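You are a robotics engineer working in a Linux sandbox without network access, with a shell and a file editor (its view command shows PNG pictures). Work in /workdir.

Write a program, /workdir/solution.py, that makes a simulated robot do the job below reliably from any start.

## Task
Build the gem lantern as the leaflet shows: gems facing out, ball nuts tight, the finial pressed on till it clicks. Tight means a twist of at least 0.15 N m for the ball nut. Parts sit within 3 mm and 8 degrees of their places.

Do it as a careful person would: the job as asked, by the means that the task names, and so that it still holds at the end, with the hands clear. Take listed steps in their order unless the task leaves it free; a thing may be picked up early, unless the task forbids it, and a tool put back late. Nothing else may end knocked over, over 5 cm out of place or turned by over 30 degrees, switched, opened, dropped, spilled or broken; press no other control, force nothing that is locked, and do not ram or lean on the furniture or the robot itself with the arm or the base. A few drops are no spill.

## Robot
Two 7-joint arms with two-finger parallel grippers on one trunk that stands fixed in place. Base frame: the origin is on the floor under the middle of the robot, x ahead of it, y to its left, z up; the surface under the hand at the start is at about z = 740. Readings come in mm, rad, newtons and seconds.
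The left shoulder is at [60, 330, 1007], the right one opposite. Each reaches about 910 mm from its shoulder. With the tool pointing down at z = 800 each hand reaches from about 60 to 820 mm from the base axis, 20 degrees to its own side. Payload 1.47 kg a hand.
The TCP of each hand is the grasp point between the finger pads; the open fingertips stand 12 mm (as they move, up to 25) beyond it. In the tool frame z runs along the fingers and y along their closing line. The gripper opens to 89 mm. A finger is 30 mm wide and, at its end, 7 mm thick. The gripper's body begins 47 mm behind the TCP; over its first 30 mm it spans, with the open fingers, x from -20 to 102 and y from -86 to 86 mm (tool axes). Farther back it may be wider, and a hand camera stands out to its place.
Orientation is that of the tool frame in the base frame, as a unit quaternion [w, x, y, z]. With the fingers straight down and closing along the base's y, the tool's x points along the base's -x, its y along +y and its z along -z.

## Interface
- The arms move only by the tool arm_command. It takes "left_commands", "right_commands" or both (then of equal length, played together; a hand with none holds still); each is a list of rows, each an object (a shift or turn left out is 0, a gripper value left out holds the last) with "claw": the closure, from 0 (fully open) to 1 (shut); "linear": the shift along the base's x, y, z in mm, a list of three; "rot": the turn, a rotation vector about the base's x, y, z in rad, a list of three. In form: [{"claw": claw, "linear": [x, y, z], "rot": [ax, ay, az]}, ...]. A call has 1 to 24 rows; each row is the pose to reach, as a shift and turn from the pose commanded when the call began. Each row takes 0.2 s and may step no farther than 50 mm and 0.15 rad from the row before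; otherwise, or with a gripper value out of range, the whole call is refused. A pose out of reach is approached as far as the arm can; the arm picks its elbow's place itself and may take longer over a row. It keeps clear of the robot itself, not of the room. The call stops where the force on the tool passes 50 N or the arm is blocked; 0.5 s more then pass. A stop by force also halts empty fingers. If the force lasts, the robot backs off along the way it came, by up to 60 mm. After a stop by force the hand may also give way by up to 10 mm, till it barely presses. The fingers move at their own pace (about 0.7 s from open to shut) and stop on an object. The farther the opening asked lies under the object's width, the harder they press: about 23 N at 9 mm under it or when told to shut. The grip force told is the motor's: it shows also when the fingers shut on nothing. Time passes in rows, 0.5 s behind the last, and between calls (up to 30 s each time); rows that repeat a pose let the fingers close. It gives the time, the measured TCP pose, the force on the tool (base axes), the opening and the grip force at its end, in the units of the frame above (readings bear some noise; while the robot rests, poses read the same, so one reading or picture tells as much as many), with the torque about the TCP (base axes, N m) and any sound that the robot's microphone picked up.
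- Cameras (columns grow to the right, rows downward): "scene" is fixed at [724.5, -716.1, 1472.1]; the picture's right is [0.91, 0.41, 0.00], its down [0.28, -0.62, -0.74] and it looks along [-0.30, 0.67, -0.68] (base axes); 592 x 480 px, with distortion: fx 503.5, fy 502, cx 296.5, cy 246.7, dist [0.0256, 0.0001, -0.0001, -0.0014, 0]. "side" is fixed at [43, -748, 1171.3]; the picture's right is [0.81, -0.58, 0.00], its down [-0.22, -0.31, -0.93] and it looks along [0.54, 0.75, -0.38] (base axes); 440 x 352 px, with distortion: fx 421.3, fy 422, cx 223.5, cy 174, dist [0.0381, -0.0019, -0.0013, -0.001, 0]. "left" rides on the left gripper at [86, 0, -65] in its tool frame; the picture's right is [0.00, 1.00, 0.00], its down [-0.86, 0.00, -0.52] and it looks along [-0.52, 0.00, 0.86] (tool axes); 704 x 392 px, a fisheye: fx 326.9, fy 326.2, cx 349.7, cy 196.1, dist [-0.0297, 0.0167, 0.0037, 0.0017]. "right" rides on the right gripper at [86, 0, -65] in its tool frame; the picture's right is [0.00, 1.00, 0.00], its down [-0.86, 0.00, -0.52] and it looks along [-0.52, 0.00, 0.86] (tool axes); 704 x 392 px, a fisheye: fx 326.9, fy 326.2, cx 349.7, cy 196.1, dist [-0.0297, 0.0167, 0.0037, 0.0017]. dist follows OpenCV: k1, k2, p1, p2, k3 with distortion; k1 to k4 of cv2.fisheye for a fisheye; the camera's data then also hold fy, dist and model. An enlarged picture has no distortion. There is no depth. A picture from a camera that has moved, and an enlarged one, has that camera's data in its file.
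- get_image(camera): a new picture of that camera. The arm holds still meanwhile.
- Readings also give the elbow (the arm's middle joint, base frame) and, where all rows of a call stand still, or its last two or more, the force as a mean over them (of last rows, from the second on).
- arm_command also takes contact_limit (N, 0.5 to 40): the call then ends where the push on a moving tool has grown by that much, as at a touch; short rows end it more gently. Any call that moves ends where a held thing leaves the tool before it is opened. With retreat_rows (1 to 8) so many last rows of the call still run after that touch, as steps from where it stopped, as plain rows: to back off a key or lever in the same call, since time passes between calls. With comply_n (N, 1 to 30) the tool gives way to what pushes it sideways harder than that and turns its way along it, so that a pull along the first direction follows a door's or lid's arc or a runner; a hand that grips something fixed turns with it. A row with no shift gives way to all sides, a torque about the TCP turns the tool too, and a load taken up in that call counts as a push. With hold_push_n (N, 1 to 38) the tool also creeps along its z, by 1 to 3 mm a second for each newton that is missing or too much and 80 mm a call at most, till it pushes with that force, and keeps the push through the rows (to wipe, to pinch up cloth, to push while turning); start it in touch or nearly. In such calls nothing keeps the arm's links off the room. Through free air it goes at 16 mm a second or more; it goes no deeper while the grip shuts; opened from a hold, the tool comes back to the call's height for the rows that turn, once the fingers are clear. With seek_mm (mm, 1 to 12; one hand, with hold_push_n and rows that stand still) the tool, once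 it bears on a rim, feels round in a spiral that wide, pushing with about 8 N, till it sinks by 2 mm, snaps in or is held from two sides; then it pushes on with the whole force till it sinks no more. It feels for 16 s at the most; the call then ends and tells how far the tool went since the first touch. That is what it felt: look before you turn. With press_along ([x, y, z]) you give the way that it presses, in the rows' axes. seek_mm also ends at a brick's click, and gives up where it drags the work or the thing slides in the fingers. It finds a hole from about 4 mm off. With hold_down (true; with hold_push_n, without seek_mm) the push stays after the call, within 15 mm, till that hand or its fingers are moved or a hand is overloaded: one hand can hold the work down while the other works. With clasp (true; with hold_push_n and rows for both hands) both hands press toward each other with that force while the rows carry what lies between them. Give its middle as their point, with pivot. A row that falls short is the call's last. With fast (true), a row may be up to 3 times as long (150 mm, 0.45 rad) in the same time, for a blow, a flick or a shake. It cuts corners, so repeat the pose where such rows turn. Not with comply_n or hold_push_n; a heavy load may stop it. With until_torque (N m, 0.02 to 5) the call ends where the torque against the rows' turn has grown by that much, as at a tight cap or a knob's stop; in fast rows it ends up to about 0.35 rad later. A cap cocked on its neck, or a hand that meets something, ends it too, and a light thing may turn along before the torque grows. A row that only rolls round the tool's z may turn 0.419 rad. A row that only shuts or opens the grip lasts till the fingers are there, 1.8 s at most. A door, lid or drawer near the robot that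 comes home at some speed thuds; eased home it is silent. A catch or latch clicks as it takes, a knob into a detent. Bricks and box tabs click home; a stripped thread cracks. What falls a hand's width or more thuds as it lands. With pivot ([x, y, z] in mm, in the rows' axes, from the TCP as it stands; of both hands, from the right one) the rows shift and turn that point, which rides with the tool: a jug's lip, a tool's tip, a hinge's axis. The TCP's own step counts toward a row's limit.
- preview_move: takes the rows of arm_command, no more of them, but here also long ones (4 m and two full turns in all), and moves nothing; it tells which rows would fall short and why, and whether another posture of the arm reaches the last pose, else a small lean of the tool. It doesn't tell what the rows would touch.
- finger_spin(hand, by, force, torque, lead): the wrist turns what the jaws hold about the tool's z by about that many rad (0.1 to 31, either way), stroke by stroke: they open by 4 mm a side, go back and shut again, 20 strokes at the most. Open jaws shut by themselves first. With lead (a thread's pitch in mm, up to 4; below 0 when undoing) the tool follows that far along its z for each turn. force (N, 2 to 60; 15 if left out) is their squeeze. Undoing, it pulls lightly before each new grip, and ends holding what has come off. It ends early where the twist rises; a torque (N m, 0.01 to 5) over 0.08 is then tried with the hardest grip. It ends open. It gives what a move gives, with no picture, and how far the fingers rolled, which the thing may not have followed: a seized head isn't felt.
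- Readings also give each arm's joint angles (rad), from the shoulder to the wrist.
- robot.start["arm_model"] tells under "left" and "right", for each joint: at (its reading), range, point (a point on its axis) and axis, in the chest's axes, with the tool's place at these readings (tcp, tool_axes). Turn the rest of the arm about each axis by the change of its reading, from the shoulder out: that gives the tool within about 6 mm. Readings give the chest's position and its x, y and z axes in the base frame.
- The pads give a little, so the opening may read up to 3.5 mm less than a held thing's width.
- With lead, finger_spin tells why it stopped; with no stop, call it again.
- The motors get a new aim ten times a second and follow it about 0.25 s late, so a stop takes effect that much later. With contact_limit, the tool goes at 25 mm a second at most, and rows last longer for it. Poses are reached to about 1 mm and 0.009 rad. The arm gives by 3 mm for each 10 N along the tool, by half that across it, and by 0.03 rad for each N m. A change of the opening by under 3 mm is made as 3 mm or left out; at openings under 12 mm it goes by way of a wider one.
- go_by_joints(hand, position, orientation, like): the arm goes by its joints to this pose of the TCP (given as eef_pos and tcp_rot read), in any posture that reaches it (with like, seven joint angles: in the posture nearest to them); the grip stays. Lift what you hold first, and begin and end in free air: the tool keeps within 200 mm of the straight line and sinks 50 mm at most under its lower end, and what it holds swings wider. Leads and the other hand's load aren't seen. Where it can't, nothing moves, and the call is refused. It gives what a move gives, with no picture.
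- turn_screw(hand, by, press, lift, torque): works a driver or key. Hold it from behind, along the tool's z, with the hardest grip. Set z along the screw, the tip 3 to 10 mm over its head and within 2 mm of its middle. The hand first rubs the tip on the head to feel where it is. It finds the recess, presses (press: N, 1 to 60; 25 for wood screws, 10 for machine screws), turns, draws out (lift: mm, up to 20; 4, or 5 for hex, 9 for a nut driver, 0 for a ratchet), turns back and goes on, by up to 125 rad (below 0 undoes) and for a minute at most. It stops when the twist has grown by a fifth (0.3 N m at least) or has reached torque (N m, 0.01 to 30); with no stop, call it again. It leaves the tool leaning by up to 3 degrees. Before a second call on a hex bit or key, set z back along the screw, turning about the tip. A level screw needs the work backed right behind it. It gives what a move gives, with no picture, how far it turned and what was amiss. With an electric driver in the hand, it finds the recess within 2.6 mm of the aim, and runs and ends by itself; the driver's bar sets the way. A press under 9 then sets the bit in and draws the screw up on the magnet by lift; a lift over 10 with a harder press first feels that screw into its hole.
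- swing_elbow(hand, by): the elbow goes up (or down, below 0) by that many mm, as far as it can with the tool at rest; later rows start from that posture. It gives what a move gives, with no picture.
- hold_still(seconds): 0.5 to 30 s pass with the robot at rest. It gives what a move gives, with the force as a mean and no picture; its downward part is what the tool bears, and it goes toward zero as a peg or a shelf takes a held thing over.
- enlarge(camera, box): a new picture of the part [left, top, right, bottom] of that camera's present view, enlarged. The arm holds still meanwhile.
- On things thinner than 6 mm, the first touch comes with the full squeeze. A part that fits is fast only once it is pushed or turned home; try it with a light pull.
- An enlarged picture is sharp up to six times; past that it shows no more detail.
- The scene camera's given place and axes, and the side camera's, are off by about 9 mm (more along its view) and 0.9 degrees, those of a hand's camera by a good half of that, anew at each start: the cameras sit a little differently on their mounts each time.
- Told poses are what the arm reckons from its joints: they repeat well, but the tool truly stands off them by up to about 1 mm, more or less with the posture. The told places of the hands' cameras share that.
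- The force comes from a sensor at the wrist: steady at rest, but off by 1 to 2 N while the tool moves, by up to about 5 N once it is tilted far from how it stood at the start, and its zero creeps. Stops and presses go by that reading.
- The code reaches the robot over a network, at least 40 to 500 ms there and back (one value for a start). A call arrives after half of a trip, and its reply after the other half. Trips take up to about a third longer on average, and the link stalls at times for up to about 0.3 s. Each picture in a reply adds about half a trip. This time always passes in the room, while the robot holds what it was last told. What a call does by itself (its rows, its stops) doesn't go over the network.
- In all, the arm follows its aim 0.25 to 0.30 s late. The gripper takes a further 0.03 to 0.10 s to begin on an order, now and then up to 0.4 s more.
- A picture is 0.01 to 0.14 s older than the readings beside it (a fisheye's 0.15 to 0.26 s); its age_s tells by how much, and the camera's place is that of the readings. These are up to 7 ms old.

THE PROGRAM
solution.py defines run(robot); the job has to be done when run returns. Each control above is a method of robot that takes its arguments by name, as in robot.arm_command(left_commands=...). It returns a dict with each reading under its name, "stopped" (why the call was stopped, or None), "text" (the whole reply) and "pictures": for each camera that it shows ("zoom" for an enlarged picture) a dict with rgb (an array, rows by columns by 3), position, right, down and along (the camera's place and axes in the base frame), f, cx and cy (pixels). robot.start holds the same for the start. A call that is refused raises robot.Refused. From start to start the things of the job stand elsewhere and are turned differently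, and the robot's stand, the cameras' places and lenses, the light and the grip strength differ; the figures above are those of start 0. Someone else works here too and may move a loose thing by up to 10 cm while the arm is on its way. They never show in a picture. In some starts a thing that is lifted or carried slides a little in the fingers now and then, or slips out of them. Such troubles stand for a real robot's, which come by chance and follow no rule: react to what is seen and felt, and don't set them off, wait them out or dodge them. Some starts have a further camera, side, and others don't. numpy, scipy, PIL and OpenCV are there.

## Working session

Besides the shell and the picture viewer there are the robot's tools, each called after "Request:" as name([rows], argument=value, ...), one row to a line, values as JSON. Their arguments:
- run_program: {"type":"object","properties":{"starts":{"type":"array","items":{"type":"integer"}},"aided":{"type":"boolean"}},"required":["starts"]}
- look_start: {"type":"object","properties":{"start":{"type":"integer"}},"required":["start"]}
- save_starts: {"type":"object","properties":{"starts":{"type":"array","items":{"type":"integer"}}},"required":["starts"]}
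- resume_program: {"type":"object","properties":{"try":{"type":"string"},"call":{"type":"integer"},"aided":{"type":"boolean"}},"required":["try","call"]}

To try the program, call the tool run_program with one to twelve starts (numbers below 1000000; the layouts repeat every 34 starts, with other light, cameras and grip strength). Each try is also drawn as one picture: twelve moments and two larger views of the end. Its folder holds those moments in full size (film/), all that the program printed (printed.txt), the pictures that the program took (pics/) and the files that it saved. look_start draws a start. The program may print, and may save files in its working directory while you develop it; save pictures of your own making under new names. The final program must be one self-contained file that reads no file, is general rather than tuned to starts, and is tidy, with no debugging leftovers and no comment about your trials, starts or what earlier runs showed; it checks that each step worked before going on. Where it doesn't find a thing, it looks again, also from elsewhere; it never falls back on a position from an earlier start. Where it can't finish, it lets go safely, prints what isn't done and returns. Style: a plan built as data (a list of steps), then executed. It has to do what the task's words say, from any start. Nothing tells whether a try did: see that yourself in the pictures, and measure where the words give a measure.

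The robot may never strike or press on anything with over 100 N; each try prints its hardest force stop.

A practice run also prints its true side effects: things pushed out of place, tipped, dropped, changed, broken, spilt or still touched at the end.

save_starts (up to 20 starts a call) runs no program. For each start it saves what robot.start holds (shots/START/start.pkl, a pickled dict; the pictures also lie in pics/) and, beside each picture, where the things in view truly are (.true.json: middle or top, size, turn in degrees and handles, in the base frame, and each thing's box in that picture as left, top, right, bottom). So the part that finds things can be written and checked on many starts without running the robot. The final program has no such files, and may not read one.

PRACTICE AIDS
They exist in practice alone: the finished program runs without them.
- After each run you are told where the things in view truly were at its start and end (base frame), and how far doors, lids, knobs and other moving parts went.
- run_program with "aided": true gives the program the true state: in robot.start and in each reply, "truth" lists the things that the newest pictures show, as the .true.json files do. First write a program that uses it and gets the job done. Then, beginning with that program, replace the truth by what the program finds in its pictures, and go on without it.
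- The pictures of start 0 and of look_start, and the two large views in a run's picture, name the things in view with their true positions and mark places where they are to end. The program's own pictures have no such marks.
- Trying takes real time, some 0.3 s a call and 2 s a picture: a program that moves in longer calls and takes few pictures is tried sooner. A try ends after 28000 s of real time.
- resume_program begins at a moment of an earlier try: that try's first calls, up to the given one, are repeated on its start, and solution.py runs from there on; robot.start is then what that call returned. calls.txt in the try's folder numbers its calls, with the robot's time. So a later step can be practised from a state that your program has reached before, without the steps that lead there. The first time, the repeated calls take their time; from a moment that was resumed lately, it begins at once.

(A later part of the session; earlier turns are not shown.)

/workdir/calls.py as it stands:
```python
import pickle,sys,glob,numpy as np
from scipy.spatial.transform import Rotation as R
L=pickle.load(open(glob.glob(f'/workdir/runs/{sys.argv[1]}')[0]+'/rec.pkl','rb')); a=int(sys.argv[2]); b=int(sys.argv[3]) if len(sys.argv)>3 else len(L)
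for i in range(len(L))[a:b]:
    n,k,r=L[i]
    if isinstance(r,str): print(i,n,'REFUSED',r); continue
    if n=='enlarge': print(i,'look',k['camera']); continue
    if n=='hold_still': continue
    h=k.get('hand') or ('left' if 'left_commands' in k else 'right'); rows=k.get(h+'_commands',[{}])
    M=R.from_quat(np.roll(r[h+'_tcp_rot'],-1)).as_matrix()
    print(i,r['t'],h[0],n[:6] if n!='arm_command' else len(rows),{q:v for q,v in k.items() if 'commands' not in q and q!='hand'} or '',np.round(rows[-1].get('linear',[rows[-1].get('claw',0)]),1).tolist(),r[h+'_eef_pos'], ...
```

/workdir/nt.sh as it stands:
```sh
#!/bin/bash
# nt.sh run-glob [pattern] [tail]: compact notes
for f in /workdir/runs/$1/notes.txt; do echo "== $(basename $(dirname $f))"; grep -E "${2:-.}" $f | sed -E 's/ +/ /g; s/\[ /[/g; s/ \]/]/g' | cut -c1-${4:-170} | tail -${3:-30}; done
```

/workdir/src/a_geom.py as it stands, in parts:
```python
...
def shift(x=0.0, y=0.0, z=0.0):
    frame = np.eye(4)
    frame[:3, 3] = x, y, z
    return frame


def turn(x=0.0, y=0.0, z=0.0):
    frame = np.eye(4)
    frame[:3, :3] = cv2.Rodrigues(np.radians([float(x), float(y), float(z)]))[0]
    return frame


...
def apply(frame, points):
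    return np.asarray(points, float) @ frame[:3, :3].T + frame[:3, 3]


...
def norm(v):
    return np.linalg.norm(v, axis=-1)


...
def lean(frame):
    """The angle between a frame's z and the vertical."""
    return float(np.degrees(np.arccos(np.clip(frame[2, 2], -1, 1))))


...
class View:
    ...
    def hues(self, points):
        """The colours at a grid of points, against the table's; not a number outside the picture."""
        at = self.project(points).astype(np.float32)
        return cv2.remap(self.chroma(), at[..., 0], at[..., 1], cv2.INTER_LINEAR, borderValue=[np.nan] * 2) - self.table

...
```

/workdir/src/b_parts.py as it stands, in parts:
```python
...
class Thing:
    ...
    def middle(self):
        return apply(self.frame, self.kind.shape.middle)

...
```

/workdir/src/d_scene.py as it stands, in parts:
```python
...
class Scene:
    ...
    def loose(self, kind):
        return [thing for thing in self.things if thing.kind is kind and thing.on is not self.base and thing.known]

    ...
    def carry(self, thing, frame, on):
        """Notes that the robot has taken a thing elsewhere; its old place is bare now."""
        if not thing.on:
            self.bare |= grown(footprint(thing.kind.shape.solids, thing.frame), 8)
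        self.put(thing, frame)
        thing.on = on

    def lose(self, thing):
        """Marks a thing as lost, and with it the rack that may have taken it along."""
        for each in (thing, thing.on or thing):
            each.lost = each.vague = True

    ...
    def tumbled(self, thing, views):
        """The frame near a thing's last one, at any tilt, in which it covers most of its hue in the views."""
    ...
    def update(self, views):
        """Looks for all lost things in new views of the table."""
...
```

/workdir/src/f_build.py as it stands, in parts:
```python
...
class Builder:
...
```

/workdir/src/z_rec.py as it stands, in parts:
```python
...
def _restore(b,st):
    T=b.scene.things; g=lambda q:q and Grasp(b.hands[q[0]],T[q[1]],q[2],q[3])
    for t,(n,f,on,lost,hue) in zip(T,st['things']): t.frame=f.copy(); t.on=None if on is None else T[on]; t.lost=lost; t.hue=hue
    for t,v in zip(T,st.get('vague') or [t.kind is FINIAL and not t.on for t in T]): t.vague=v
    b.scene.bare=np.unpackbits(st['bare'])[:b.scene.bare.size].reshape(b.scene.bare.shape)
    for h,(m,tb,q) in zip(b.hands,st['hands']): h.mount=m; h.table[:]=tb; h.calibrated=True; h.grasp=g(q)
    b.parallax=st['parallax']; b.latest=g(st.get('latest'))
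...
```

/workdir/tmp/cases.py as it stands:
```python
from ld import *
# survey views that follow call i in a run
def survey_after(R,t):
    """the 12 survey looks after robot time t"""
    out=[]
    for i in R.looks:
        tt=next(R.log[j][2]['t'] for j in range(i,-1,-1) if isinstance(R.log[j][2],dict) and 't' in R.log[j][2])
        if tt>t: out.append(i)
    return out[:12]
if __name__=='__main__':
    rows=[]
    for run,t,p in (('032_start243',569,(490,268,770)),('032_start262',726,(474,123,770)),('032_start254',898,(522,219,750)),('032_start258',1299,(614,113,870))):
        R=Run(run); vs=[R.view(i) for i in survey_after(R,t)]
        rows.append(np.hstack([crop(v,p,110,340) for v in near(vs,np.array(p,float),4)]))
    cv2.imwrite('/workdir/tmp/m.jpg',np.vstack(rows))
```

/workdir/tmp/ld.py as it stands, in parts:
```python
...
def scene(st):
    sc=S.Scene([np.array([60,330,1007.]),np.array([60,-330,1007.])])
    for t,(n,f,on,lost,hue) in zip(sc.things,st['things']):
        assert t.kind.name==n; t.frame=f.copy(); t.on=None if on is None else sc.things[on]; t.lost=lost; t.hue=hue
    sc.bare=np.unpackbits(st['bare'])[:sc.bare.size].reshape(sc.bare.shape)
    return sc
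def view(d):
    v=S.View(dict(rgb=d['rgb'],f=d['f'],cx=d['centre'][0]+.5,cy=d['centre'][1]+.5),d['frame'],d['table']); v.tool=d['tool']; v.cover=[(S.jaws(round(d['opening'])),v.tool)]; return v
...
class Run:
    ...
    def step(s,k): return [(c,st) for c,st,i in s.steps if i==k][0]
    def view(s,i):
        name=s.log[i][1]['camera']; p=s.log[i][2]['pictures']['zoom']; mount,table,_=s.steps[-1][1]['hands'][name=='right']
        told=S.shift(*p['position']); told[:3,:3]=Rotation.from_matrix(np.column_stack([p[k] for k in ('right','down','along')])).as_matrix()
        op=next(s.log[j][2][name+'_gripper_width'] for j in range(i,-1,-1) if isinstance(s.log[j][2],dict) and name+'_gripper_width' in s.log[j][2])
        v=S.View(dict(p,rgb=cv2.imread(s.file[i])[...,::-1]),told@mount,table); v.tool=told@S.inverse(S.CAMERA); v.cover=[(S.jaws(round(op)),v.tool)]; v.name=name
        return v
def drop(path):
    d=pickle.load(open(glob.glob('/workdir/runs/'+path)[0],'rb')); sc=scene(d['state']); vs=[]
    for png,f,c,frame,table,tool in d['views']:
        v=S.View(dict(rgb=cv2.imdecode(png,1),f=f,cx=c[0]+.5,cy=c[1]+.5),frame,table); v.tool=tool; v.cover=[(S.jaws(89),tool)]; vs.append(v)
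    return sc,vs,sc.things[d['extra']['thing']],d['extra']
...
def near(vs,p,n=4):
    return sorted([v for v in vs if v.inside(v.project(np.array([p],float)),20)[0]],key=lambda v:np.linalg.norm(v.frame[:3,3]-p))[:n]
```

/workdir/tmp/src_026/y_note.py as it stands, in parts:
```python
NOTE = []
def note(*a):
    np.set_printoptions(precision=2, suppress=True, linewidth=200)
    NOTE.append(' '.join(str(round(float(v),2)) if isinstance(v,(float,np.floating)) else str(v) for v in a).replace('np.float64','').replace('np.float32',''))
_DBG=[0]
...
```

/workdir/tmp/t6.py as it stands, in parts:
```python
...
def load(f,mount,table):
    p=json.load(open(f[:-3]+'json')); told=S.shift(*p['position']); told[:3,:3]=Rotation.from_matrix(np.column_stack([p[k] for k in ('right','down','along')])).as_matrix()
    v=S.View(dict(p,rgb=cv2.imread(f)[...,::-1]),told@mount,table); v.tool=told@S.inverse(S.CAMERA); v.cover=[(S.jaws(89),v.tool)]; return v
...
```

View /workdir/tmp/m.jpg

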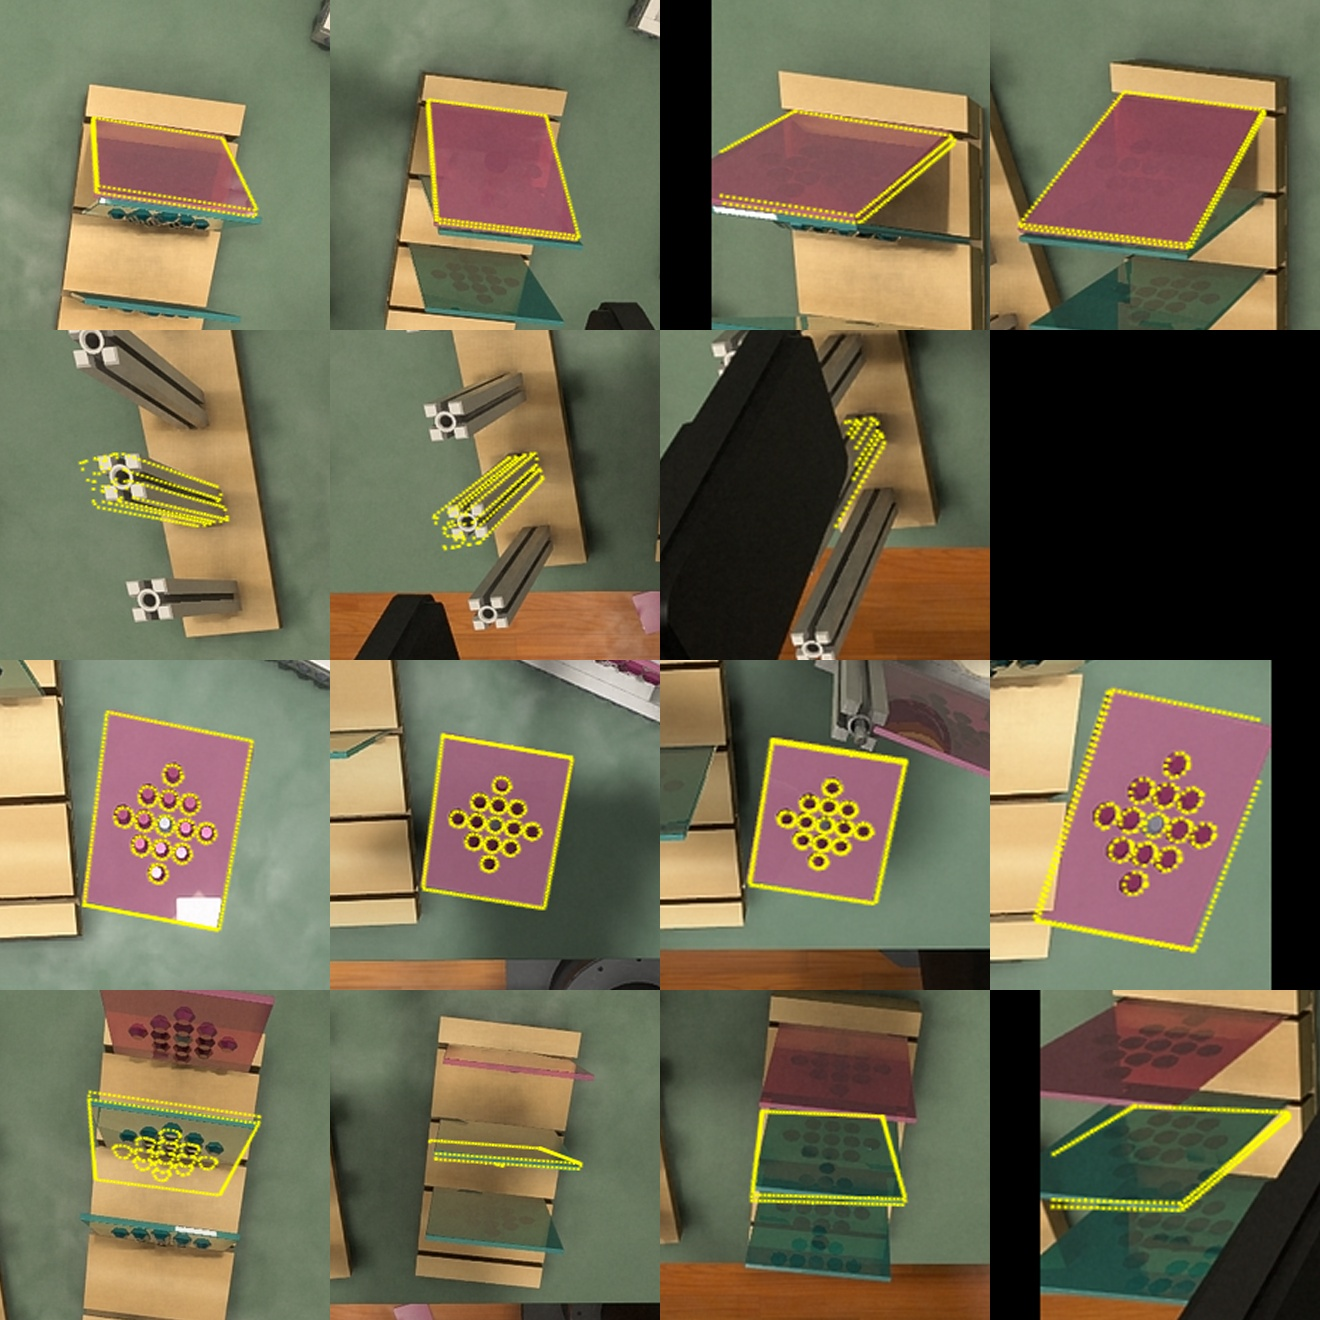

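```bash
cd /workdir/tmp; sed -i 's/rows.append(np.hstack(\[crop(v,p,110,340) for v in near(vs,np.array(p,float),4)\]))/rows.append(np.hstack(([crop(v,p,110,300) for v in near(vs,np.array(p,float),4)]+[np.zeros((300,300,3),np.uint8)]*4)[:4]))/' cases.py; python cases.py
```

```text
(no output)
```

View /workdir/tmp/m.jpg

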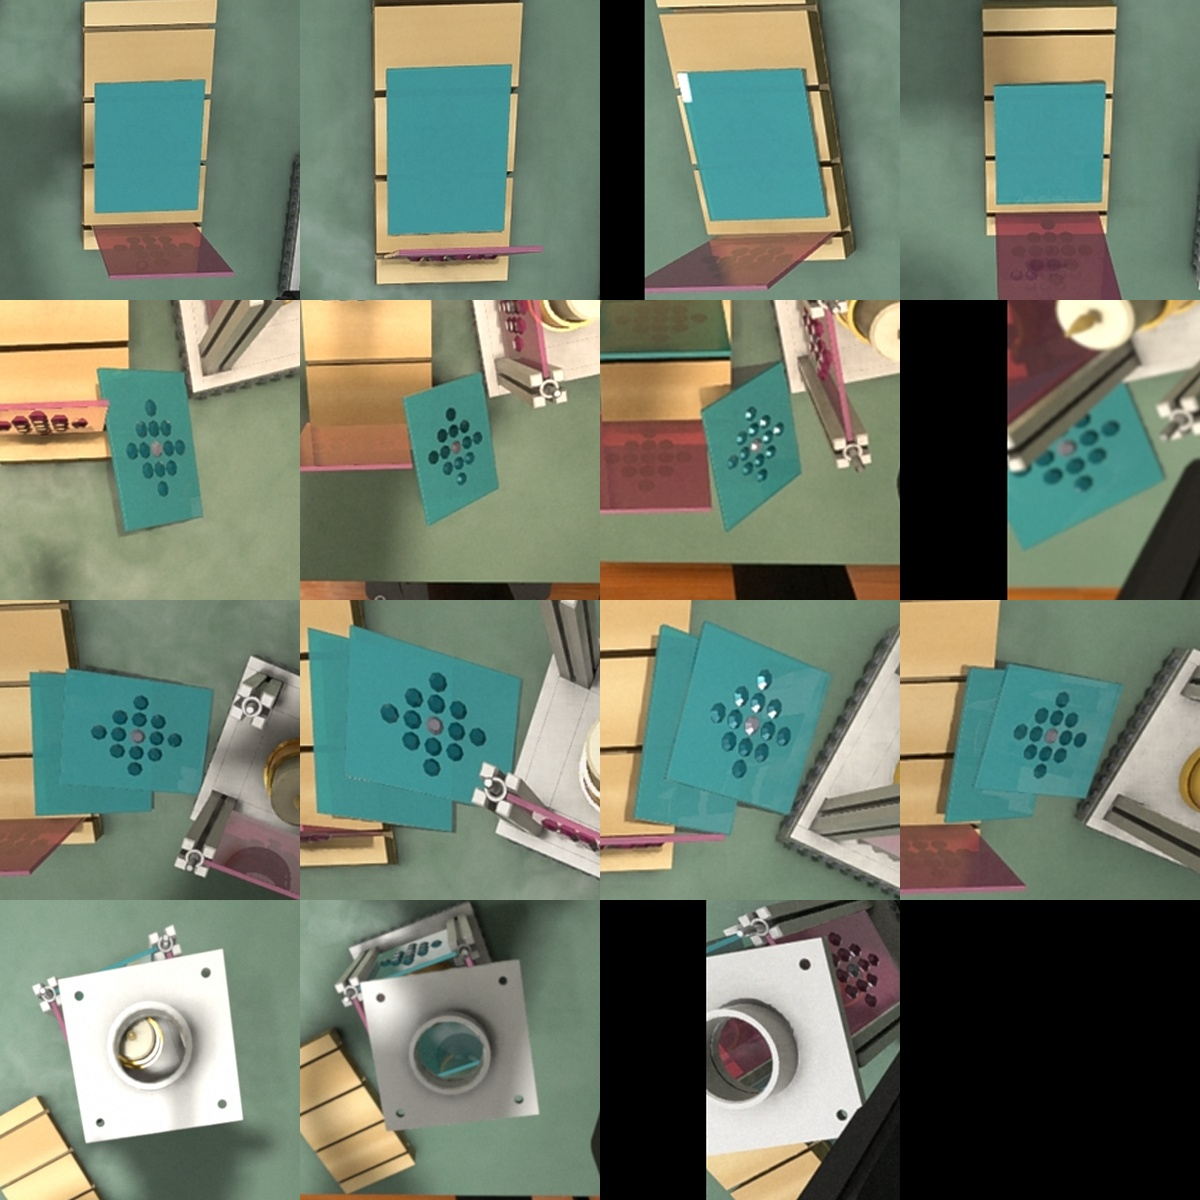

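```bash
cd /workdir/tmp; cat > case.py <<'E'
from cases import *
def truth(R,i,name):
    for j in range(i,-1,-1):
        r=R.log[j][2]
        if isinstance(r,dict) and r.get('truth'):
            f=[(np.round(t['centre']).tolist(),round(t['yaw']),round(t.get('tilt',0))) for t in r['truth'] if name in t['name']]
            if f: return f
def setup(run,step,t,kind,where=None,which=None):
    """scene at the step's start; the part that is lost gets lost as in recover"""
    R=Run(run); c,st=R.step(step); sc=scene(st)
    for th,v in zip(sc.things,st['vague']): th.vague=v
    idx=survey_after(R,t); vs=[R.view(i) for i in idx]
    start=R.log[0][2]
    class Rob: pass
    Rob.start={**start,'pictures':{c:dict(p,rgb=np.zeros(p['rgb'],np.uint8)) for c,p in start['pictures'].items()}}
    b=S.Builder(Rob()); S._restore(b,st); sc=b.scene
    th=min(sc.loose(kind),key=lambda x:np.linalg.norm(x.middle[:2]-which))
    if where is not None and np.linalg.norm(np.array(where)-th.middle[:2])>60: sc.carry(th,S.shift(*(np.array(where)-th.middle[:2]))@th.frame,None)
    sc.lose(th); S.NOTE.clear()
    return R,b,th,vs,idx
CASES={243:('032_start243',11,569.2,S.PANE,(516,252),(523,270)),
       262:('032_start262',11,726.6,S.PANE,(539,39),(534,183)),
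       251:('032_start251',3,143.4,S.HOLDER,(574,-73),(581,-82)),
       258:('032_start258',13,1299.8,S.TOP,(627,128),(458,-14))}
if __name__=='__main__':
    R,b,th,vs,idx=setup(*CASES[int(sys.argv[1])])
    print(truth(R,idx[-1],th.kind.name))
    b.scene.update(vs)
    for l in S.NOTE: print(l[-700:])
    print(th.lost,th.middle,S.lean(th.frame))
    r,f=b.scene.tumbled(th,vs); print(r,S.apply(f,th.kind.shape.middle),S.lean(f))
E
python case.py 243; grep -n -A4 'DROP' ../runs/032_start243/notes.txt | cut -c1-900
```

```text
[([426.0, 267.0, 793.0], -89, 3), ([376.0, 85.0, 805.0], -88, 0), ([420.0, 131.0, 805.0], -179, 0), ([490.0, 268.0, 763.0], -88, 90)]
pane rack [((0.55), 0.6, [501.0, 269.0], 0), ((0.55), (0.92), [501.0, 269.0], 0)]
pane [((0.21), 0.6, [525.0, 269.0], 5), ((0.12), (0.42), [884.0, -192.0], 90), ((0.22), (0.42), [876.0, -193.0], 90), ((0.23), (0.39), [887.0, 39.0], 90), ((0.23), (0.39), [890.0, 39.0], 90), ((0.13), (0.39), [893.0, -144.0], 90), ((0.27), (0.39), [898.0, -148.0], 90), ((0.39), (0.38), [621.0, 690.0], 90), ((0.48), (0.38), [621.0, 688.0], 90), ((0.19), (0.36), [894.0, -17.0], 90), ((0.24), (0.36), [892.0, -19.0], 90), ((0.43), (0.3), [569.0, -440.0], 90), ((0.63), (0.3), [569.0, -440.0], 90)]
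True [523.33 269.23 793.5 ] 8.537736462515939e-07
0.08024094802779304 [429.15 265.24 789.36] 2.862611084851032
97:DROP pane 9 [516.2 252.6 969.5]
98-TROUBLE 569.2 the pane slipped out of the fingers
99-pane rack [((0.57), 0.6, [501.0, 269.0], 0), ((0.57), (0.92), [501.0, 269.0], 0)]
100-pane [((0.28), 0.6, [523.0, 269.0], 6), ((0.12), (0.42), [884.0, -192.0], 90), ((0.22), (0.42), [876.0, -193.0], 90), ((0.23), (0.39), [887.0, 39.0], 90), ((0.23), (0.39), [890.0, 39.0], 90), ((0.13), (0.38), [893.0, -144.0], 90), ((0.27), (0.38), [898.0, -148.0], 90), ((0.39), (0.38), [621.0, 690.0], 90), ((0.48), (0.38), [621.0, 688.0], 90), ((0.19), (0.36), [894.0, -17.0], 90), ((0.24), (0.36), [892.0, -19.0], 90), ((0.43), (0.3), [569.0, -440.0], 90), ((0.63), (0.3), [569.0, -440.0], 90)]
101-plan pane inf None None
```

```bash
cd /workdir/tmp; cat > t20.py <<'E'
from case import *
np.set_printoptions(precision=2,suppress=True)
for run,t,p in (('032_start243',569,(490,268,763)),('032_start262',726,(474,123,760)),('032_start254',898,(522,219,750)),('032_start258',728,(497,144,743)),('032_start247',473,None)):
    R=Run(run); idx=survey_after(R,t); print(run,truth(R,idx[-1],'pane'))
    if p is None: continue
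    vs=[R.view(i) for i in idx]
    P=np.array(p)+np.array([[x,y,0] for x in (-25,25) for y in (-25,25)],float)
    for v in near(vs,np.array(p,float),5): print('  ',v.name,np.nanmedian(v.hues(P[None])[0],0))
for f in sorted(glob.glob('/workdir/runs/028_*/drop*.pkl')):
    sc,vs,th,ex=drop(f[len('/workdir/runs/'):])
    if th.kind is S.PANE: print(f,th.hue,{k:(v if k!='truth' else [(np.round(q['centre']).tolist(),round(q.get('tilt',0))) for q in v if 'pane' in q['name']]) for k,v in ex.items()})
E
python t20.py 2>&1 | cut -c1-260
```

```text
032_start243 [([426.0, 267.0, 793.0], -89, 3), ([376.0, 85.0, 805.0], -88, 0), ([420.0, 131.0, 805.0], -179, 0), ([490.0, 268.0, 763.0], -88, 90)]
   left [-0.57  0.16]
   left [-0.57  0.16]
   left [-0.56  0.16]
   left [-0.55  0.16]
   left [-0.57  0.16]
032_start262 [([484.0, 193.0, 793.0], -88, 4), ([475.0, 119.0, 766.0], 102, 90), ([575.0, 93.0, 805.0], -167, 0), ([581.0, 185.0, 793.0], -88, 3)]
   left [-0.45  0.14]
   left [-0.53  0.16]
   left [-0.53  0.15]
   right [-0.31  0.17]
   left [0.17 0.03]
032_start254 [([467.0, 308.0, 793.0], -88, 4), ([525.0, 256.0, 759.0], -96, 87), ([463.0, 131.0, 805.0], -112, 0), ([532.0, 226.0, 758.0], -10, 71)]
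   left [-0.59  0.17]
   left [-0.57  0.17]
   left [-0.43  0.16]
   left [-0.55  0.17]
   left [-0.58  0.17]
032_start258 [([404.0, 194.0, 793.0], -62, 2), ([583.0, 112.0, 805.0], -69, 0), ([609.0, 171.0, 805.0], -159, 0), ([495.0, 144.0, 743.0], 117, 90)]
   left [-0.56  0.16]
   left [-0.56  0.16]
   right [-0.55  0.16]
   left [-0.58  0.16]
   left [-0.57  0.16]
032_start247 [([474.0, 269.0, 743.0], -90, 90), ([586.0, 282.0, 793.0], -92, 2), ([681.0, 279.0, 793.0], -92, 2), ([633.0, 280.0, 793.0], -92, 2)]
/workdir/runs/028_start144/drop0pane50.pkl pink {'thing': 20, 'truth': [([-96.0, 458.0, 3.0], 90), ([440.0, 333.0, 793.0], 2), ([535.0, 321.0, 793.0], 2), ([487.0, 327.0, 793.0], 2)]}
/workdir/runs/028_start144/drop3pane80.pkl pink {'thing': 17, 'truth': [([-96.0, 458.0, 3.0], 90), ([439.0, 333.0, 793.0], 2), ([512.0, 326.0, 797.0], 33), ([486.0, 327.0, 793.0], 4)]}
```

```bash
cd /workdir; python calls.py 032_start254 -16 | cut -c1-250; ./nt.sh 032_start254 'plan|leaflet|drag|exam|TROUB' 32 150
```

```text
1104 2187.7 l 6  [4.2, -84.7, -24.9] [686.2, 213.5, 790.1] yaw -177 tilt 55 F [0.7, 1.2, -0.9] w 88.8 
1106 look left
1107 2191.1 l 1  [-0.0, 0.6, -15.1] [686.1, 214.7, 774.7] yaw -177 tilt 55 F [0.8, 1.0, -0.9] w 88.8 
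1108 2192.4 l 3 {'contact_limit': 5} [0.1, -0.6, -9.7] [690.0, 211.8, 772.2] yaw -177 tilt 55 F [0.8, 1.3, -1.0] w 88.8 
1110 look left
1111 2195.6 l 1  [-4.2, 1.9, -7.4] [689.5, 214.1, 772.2] yaw -177 tilt 56 F [0.8, 1.4, -1.1] w 88.8 
1112 2196.8 l 1  [-3.6, -0.0, -7.3] [689.4, 215.0, 770.2] yaw -177 tilt 55 F [0.8, 1.2, -1.1] w 88.8 stopped in row 1 (left hand): the arm was blocked (forearm on something outside); the commanded pose is now th
1113 2198.3 l 22  [-326.2, 276.9, 275.8] [694.6, 206.7, 780.4] yaw -177 tilt 56 F [0.8, 1.2, -0.9] w 88.8 stopped in row 1 (left hand): the arm was blocked (forearm on something outside); the commanded pose is now th
1114 2199.6 l 22  [-331.0, 284.4, 265.6] [697.7, 207.8, 788.0] yaw -177 tilt 56 F [0.5, 1.2, -1.4] w 88.8 stopped in row 1 (left hand): the arm was blocked (forearm on something outside); the commanded pose is now th
1115 2201.0 l 22  [-333.8, 283.4, 258.0] [704.2, 206.5, 800.9] yaw -177 tilt 58 F [0.9, 1.3, -1.1] w 88.8 stopped in row 1 (left hand): the arm was blocked (forearm on something outside); the commanded pose is now th
1116 2206.5 l 22  [-358.1, 300.0, 245.1] [344.8, 505.7, 1045.3] yaw -179 tilt 2 F [-0.1, -0.2, -0.6] w 88.8 
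1117 2207.8 l 3  [-16.1, 13.5, 0.0] [329.4, 519.2, 1045.8] yaw 179 tilt 0 F [0.1, 0.0, -0.4] w 88.8 
1118 2209.1 l swing_ {'by': 400} [0] [329.7, 518.8, 1045.7] yaw 179 tilt 0 F [-0.2, 0.2, -0.3] w 88.8 
1119 2213.4 l go_by_ {'position': [329.7, 518.8, 1045.7], 'orientation': [0.003, 1.0, -0.001, 0.001], 'like': [-0.6, -0.5, 0, 2.3, 0, 1.35, -0.6]} [0] [329.8, 518.6, 1046.3] yaw 179 tilt 0 F [-0.1, 0.3, -0.1] w 88.8 
== 032_start254
drag pane [522.29 219.18 743.] [53.13 -14.24 0.] 4.85 left 0 35.0
plan pane 13.15 ('left', 76.6, 45) (array([520., 308.]), 0)
examined [581.76 207.53 752.12] 77.86 d048
plan pane 10.93 ('left', 76.6, 35) (array([615., 311.]), 0)
TROUBLE 1146.3 the fingers met something on their way to the pane
plan pane 10.84 ('left', 76.6, 35) (array([615., 311.]), 0)
examined [581.94 206.47 753.8] 74.99 d050
plan pane 10.22 ('left', 76.6, 55) (array([567., 309.]), 0)
plan pane 2.07 ('left', 6, 0) None
plan pane inf None None
TROUBLE 1400.0 no pane can be taken to its place
plan pane inf None None
drag pane [526.16 230.82 743.] [47.63 -27.5 0.] 3.71 left 0 0.0
plan pane inf None None
drag pane [528.23 228.39 743.] [53.13 -14.24 0.] 2.73 left 0 0.0
plan pane inf None None
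drag pane [529.5 228.28 743.] [53.13 -14.24 0.] 2.73 left 0 0.0
plan pane inf None None
drag pane [532.15 226.01 743.] [53.13 -14.24 0.] 2.74 left 0 0.0
plan pane inf None None
drag pane [569.94 215.82 743.] [53.13 -14.24 0.] 0.71 left 2 0.0
plan pane inf None None
drag pane [618.05 202.34 743.] [53.13 14.24 0.] 0.73 left 3 0.0
plan pane inf None None
drag pane [661.87 213.54 743.] [55. 0. 0.] 0.18 left 6 0.0
plan pane 14.5 ('left', 76.6, 55) (array([519., 309.]), 0)
examined [704.85 214.46 741.97] 89.77 d061
plan pane 14.48 ('left', 76.6, 55) (array([519., 309.]), 0)
TROUBLE 2196.8 the left arm stopped short: stopped in row 1 (left hand): the arm was blocked (forearm on something outside); the commanded pose is now
TROUBLE 2198.3 the left arm stopped short: stopped in row 1 (left hand): the arm was blocked (forearm on something outside); the commanded pose is now
TROUBLE 2199.6 the left arm stopped short: stopped in row 1 (left hand): the arm was blocked (forearm on something outside); the commanded pose is now
TROUBLE 2201.0 the left arm stopped short: stopped in row 1 (left hand): the arm was blocked (forearm on something outside); the commanded pose is now
```

View /workdir/runs/032_start254/film.png

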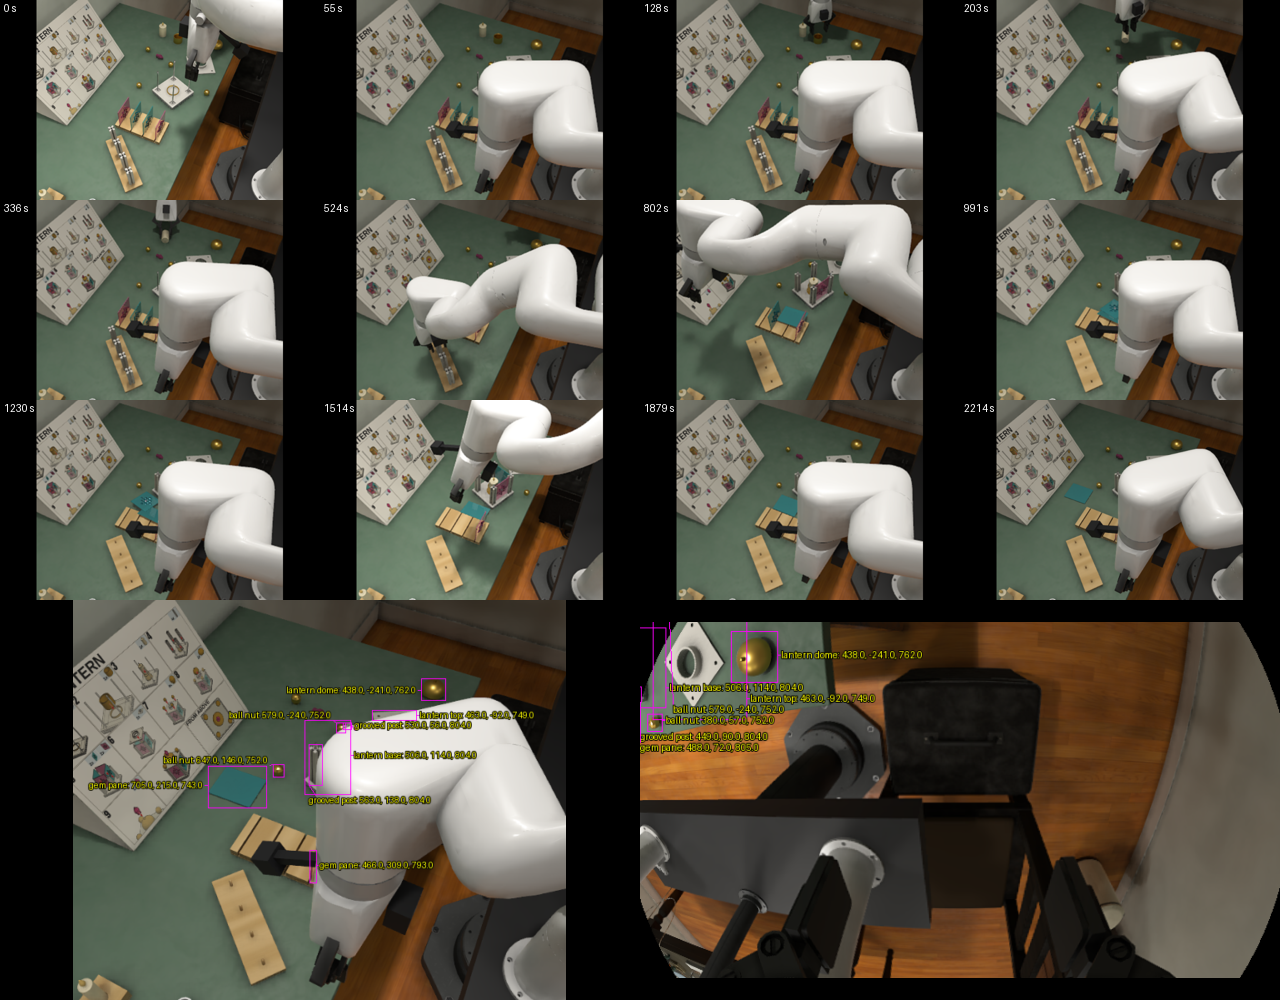

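```bash
cd /workdir/tmp; cat > t21.py <<'E'
from ld import *
np.set_printoptions(precision=2,suppress=True,linewidth=200)
R=Run('032_start254'); m=R.log[0][2]['arm_model']['left']
print(np.array(m['point'])); print(np.array(m['axis'])); print(m['tcp'],m['range'])
def fk(m,q):
    T=np.eye(4); pts=[]
    for p,a,q0,qi in zip(m['point'],m['axis'],m['at'],q):
        pts.append(S.apply(T,np.array(p,float))); T=T@S.shift(*p)@S.turn(*np.degrees(qi-q0)*np.array(a))@S.shift(*-np.array(p,float))
    return np.array(pts+[S.apply(T,np.array(m['tcp'],float))])+[0,0,1007]
q=R.log[1112][2]['left_joint angles']; print(q); print(fk(m,q))
for d in sorted(glob.glob('/workdir/runs/03[0-2]_*')):
    try: L=pickle.load(open(d+'/rec.pkl','rb'))
    except Exception: continue
    out=[]
    for h in ('left','right'):
        J=np.array([r[h+'_joint angles'] for n,k,r in L if isinstance(r,dict) and h+'_joint angles' in r])
        if np.abs(J[:,4]).max()>1.5: out.append((h,np.abs(J[:,4]).max(),int((np.abs(J[:,4])>1.7).sum()),J[:,5].min()))
    if out: print(d[-12:],out)
E
python t21.py 2>&1 | sed 's/np.float64//g' | cut -c1-260
```

```text
[[ 60.  330.    0. ]
 [ 60.  330.    0. ]
 [-27.9 473.5 239.9]
 [ 14.9 457.  265.4]
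 [320.2 296.9 332.3]
 [320.2 296.9 332.3]
 [384.9 257.  235.2]]
[[ 0.    0.   -1.  ]
 [ 0.85  0.52  0.  ]
 [ 0.3  -0.49 -0.82]
 [ 0.49  0.81 -0.31]
 [-0.85  0.52  0.02]
 [ 0.52  0.85  0.  ]
 [ 0.   -0.    1.  ]]
[384.8, 257.1, 85.4] [[-3.05433, 3.05433], [-2.02458, 2.05949], [-3.05433, 3.05433], [-0.05236, 3.15905], [-3.05433, 3.05433], [-1.65806, 3.10669], [-3.05433, 3.05433]]
[1.168, 1.093, -0.96, 1.84, 2.85, 0.281, -1.868]
[[  60.    330.   1007.  ]
 [  60.    330.   1007.  ]
 [ 162.03   90.65 1141.8 ]
 [ 206.97   94.76 1115.  ]
 [ 501.94  135.69  928.91]
 [ 501.94  135.69  928.91]
 [ 565.95  210.72  854.88]
 [ 689.42  215.55  770.2 ]]
030_start185 [('left', (1.859), 7, (0.4))]
030_start186 [('left', (1.906), 3, (0.335))]
030_start189 [('right', (1.918), 14, (0.614))]
030_start193 [('right', (2.864), 14, (0.218))]
030_start194 [('right', (2.487), 3, (-1.656))]
031_start203 [('right', (1.637), 0, (0.461))]
031_start210 [('right', (2.7), 14, (0.065))]
031_start232 [('right', (1.653), 0, (0.461))]
032_start240 [('left', (2.318), 14, (0.234))]
032_start251 [('right', (2.841), 83, (-1.662))]
032_start254 [('left', (2.85), 17, (0.239))]
032_start262 [('right', (2.759), 5, (0.243))]
```

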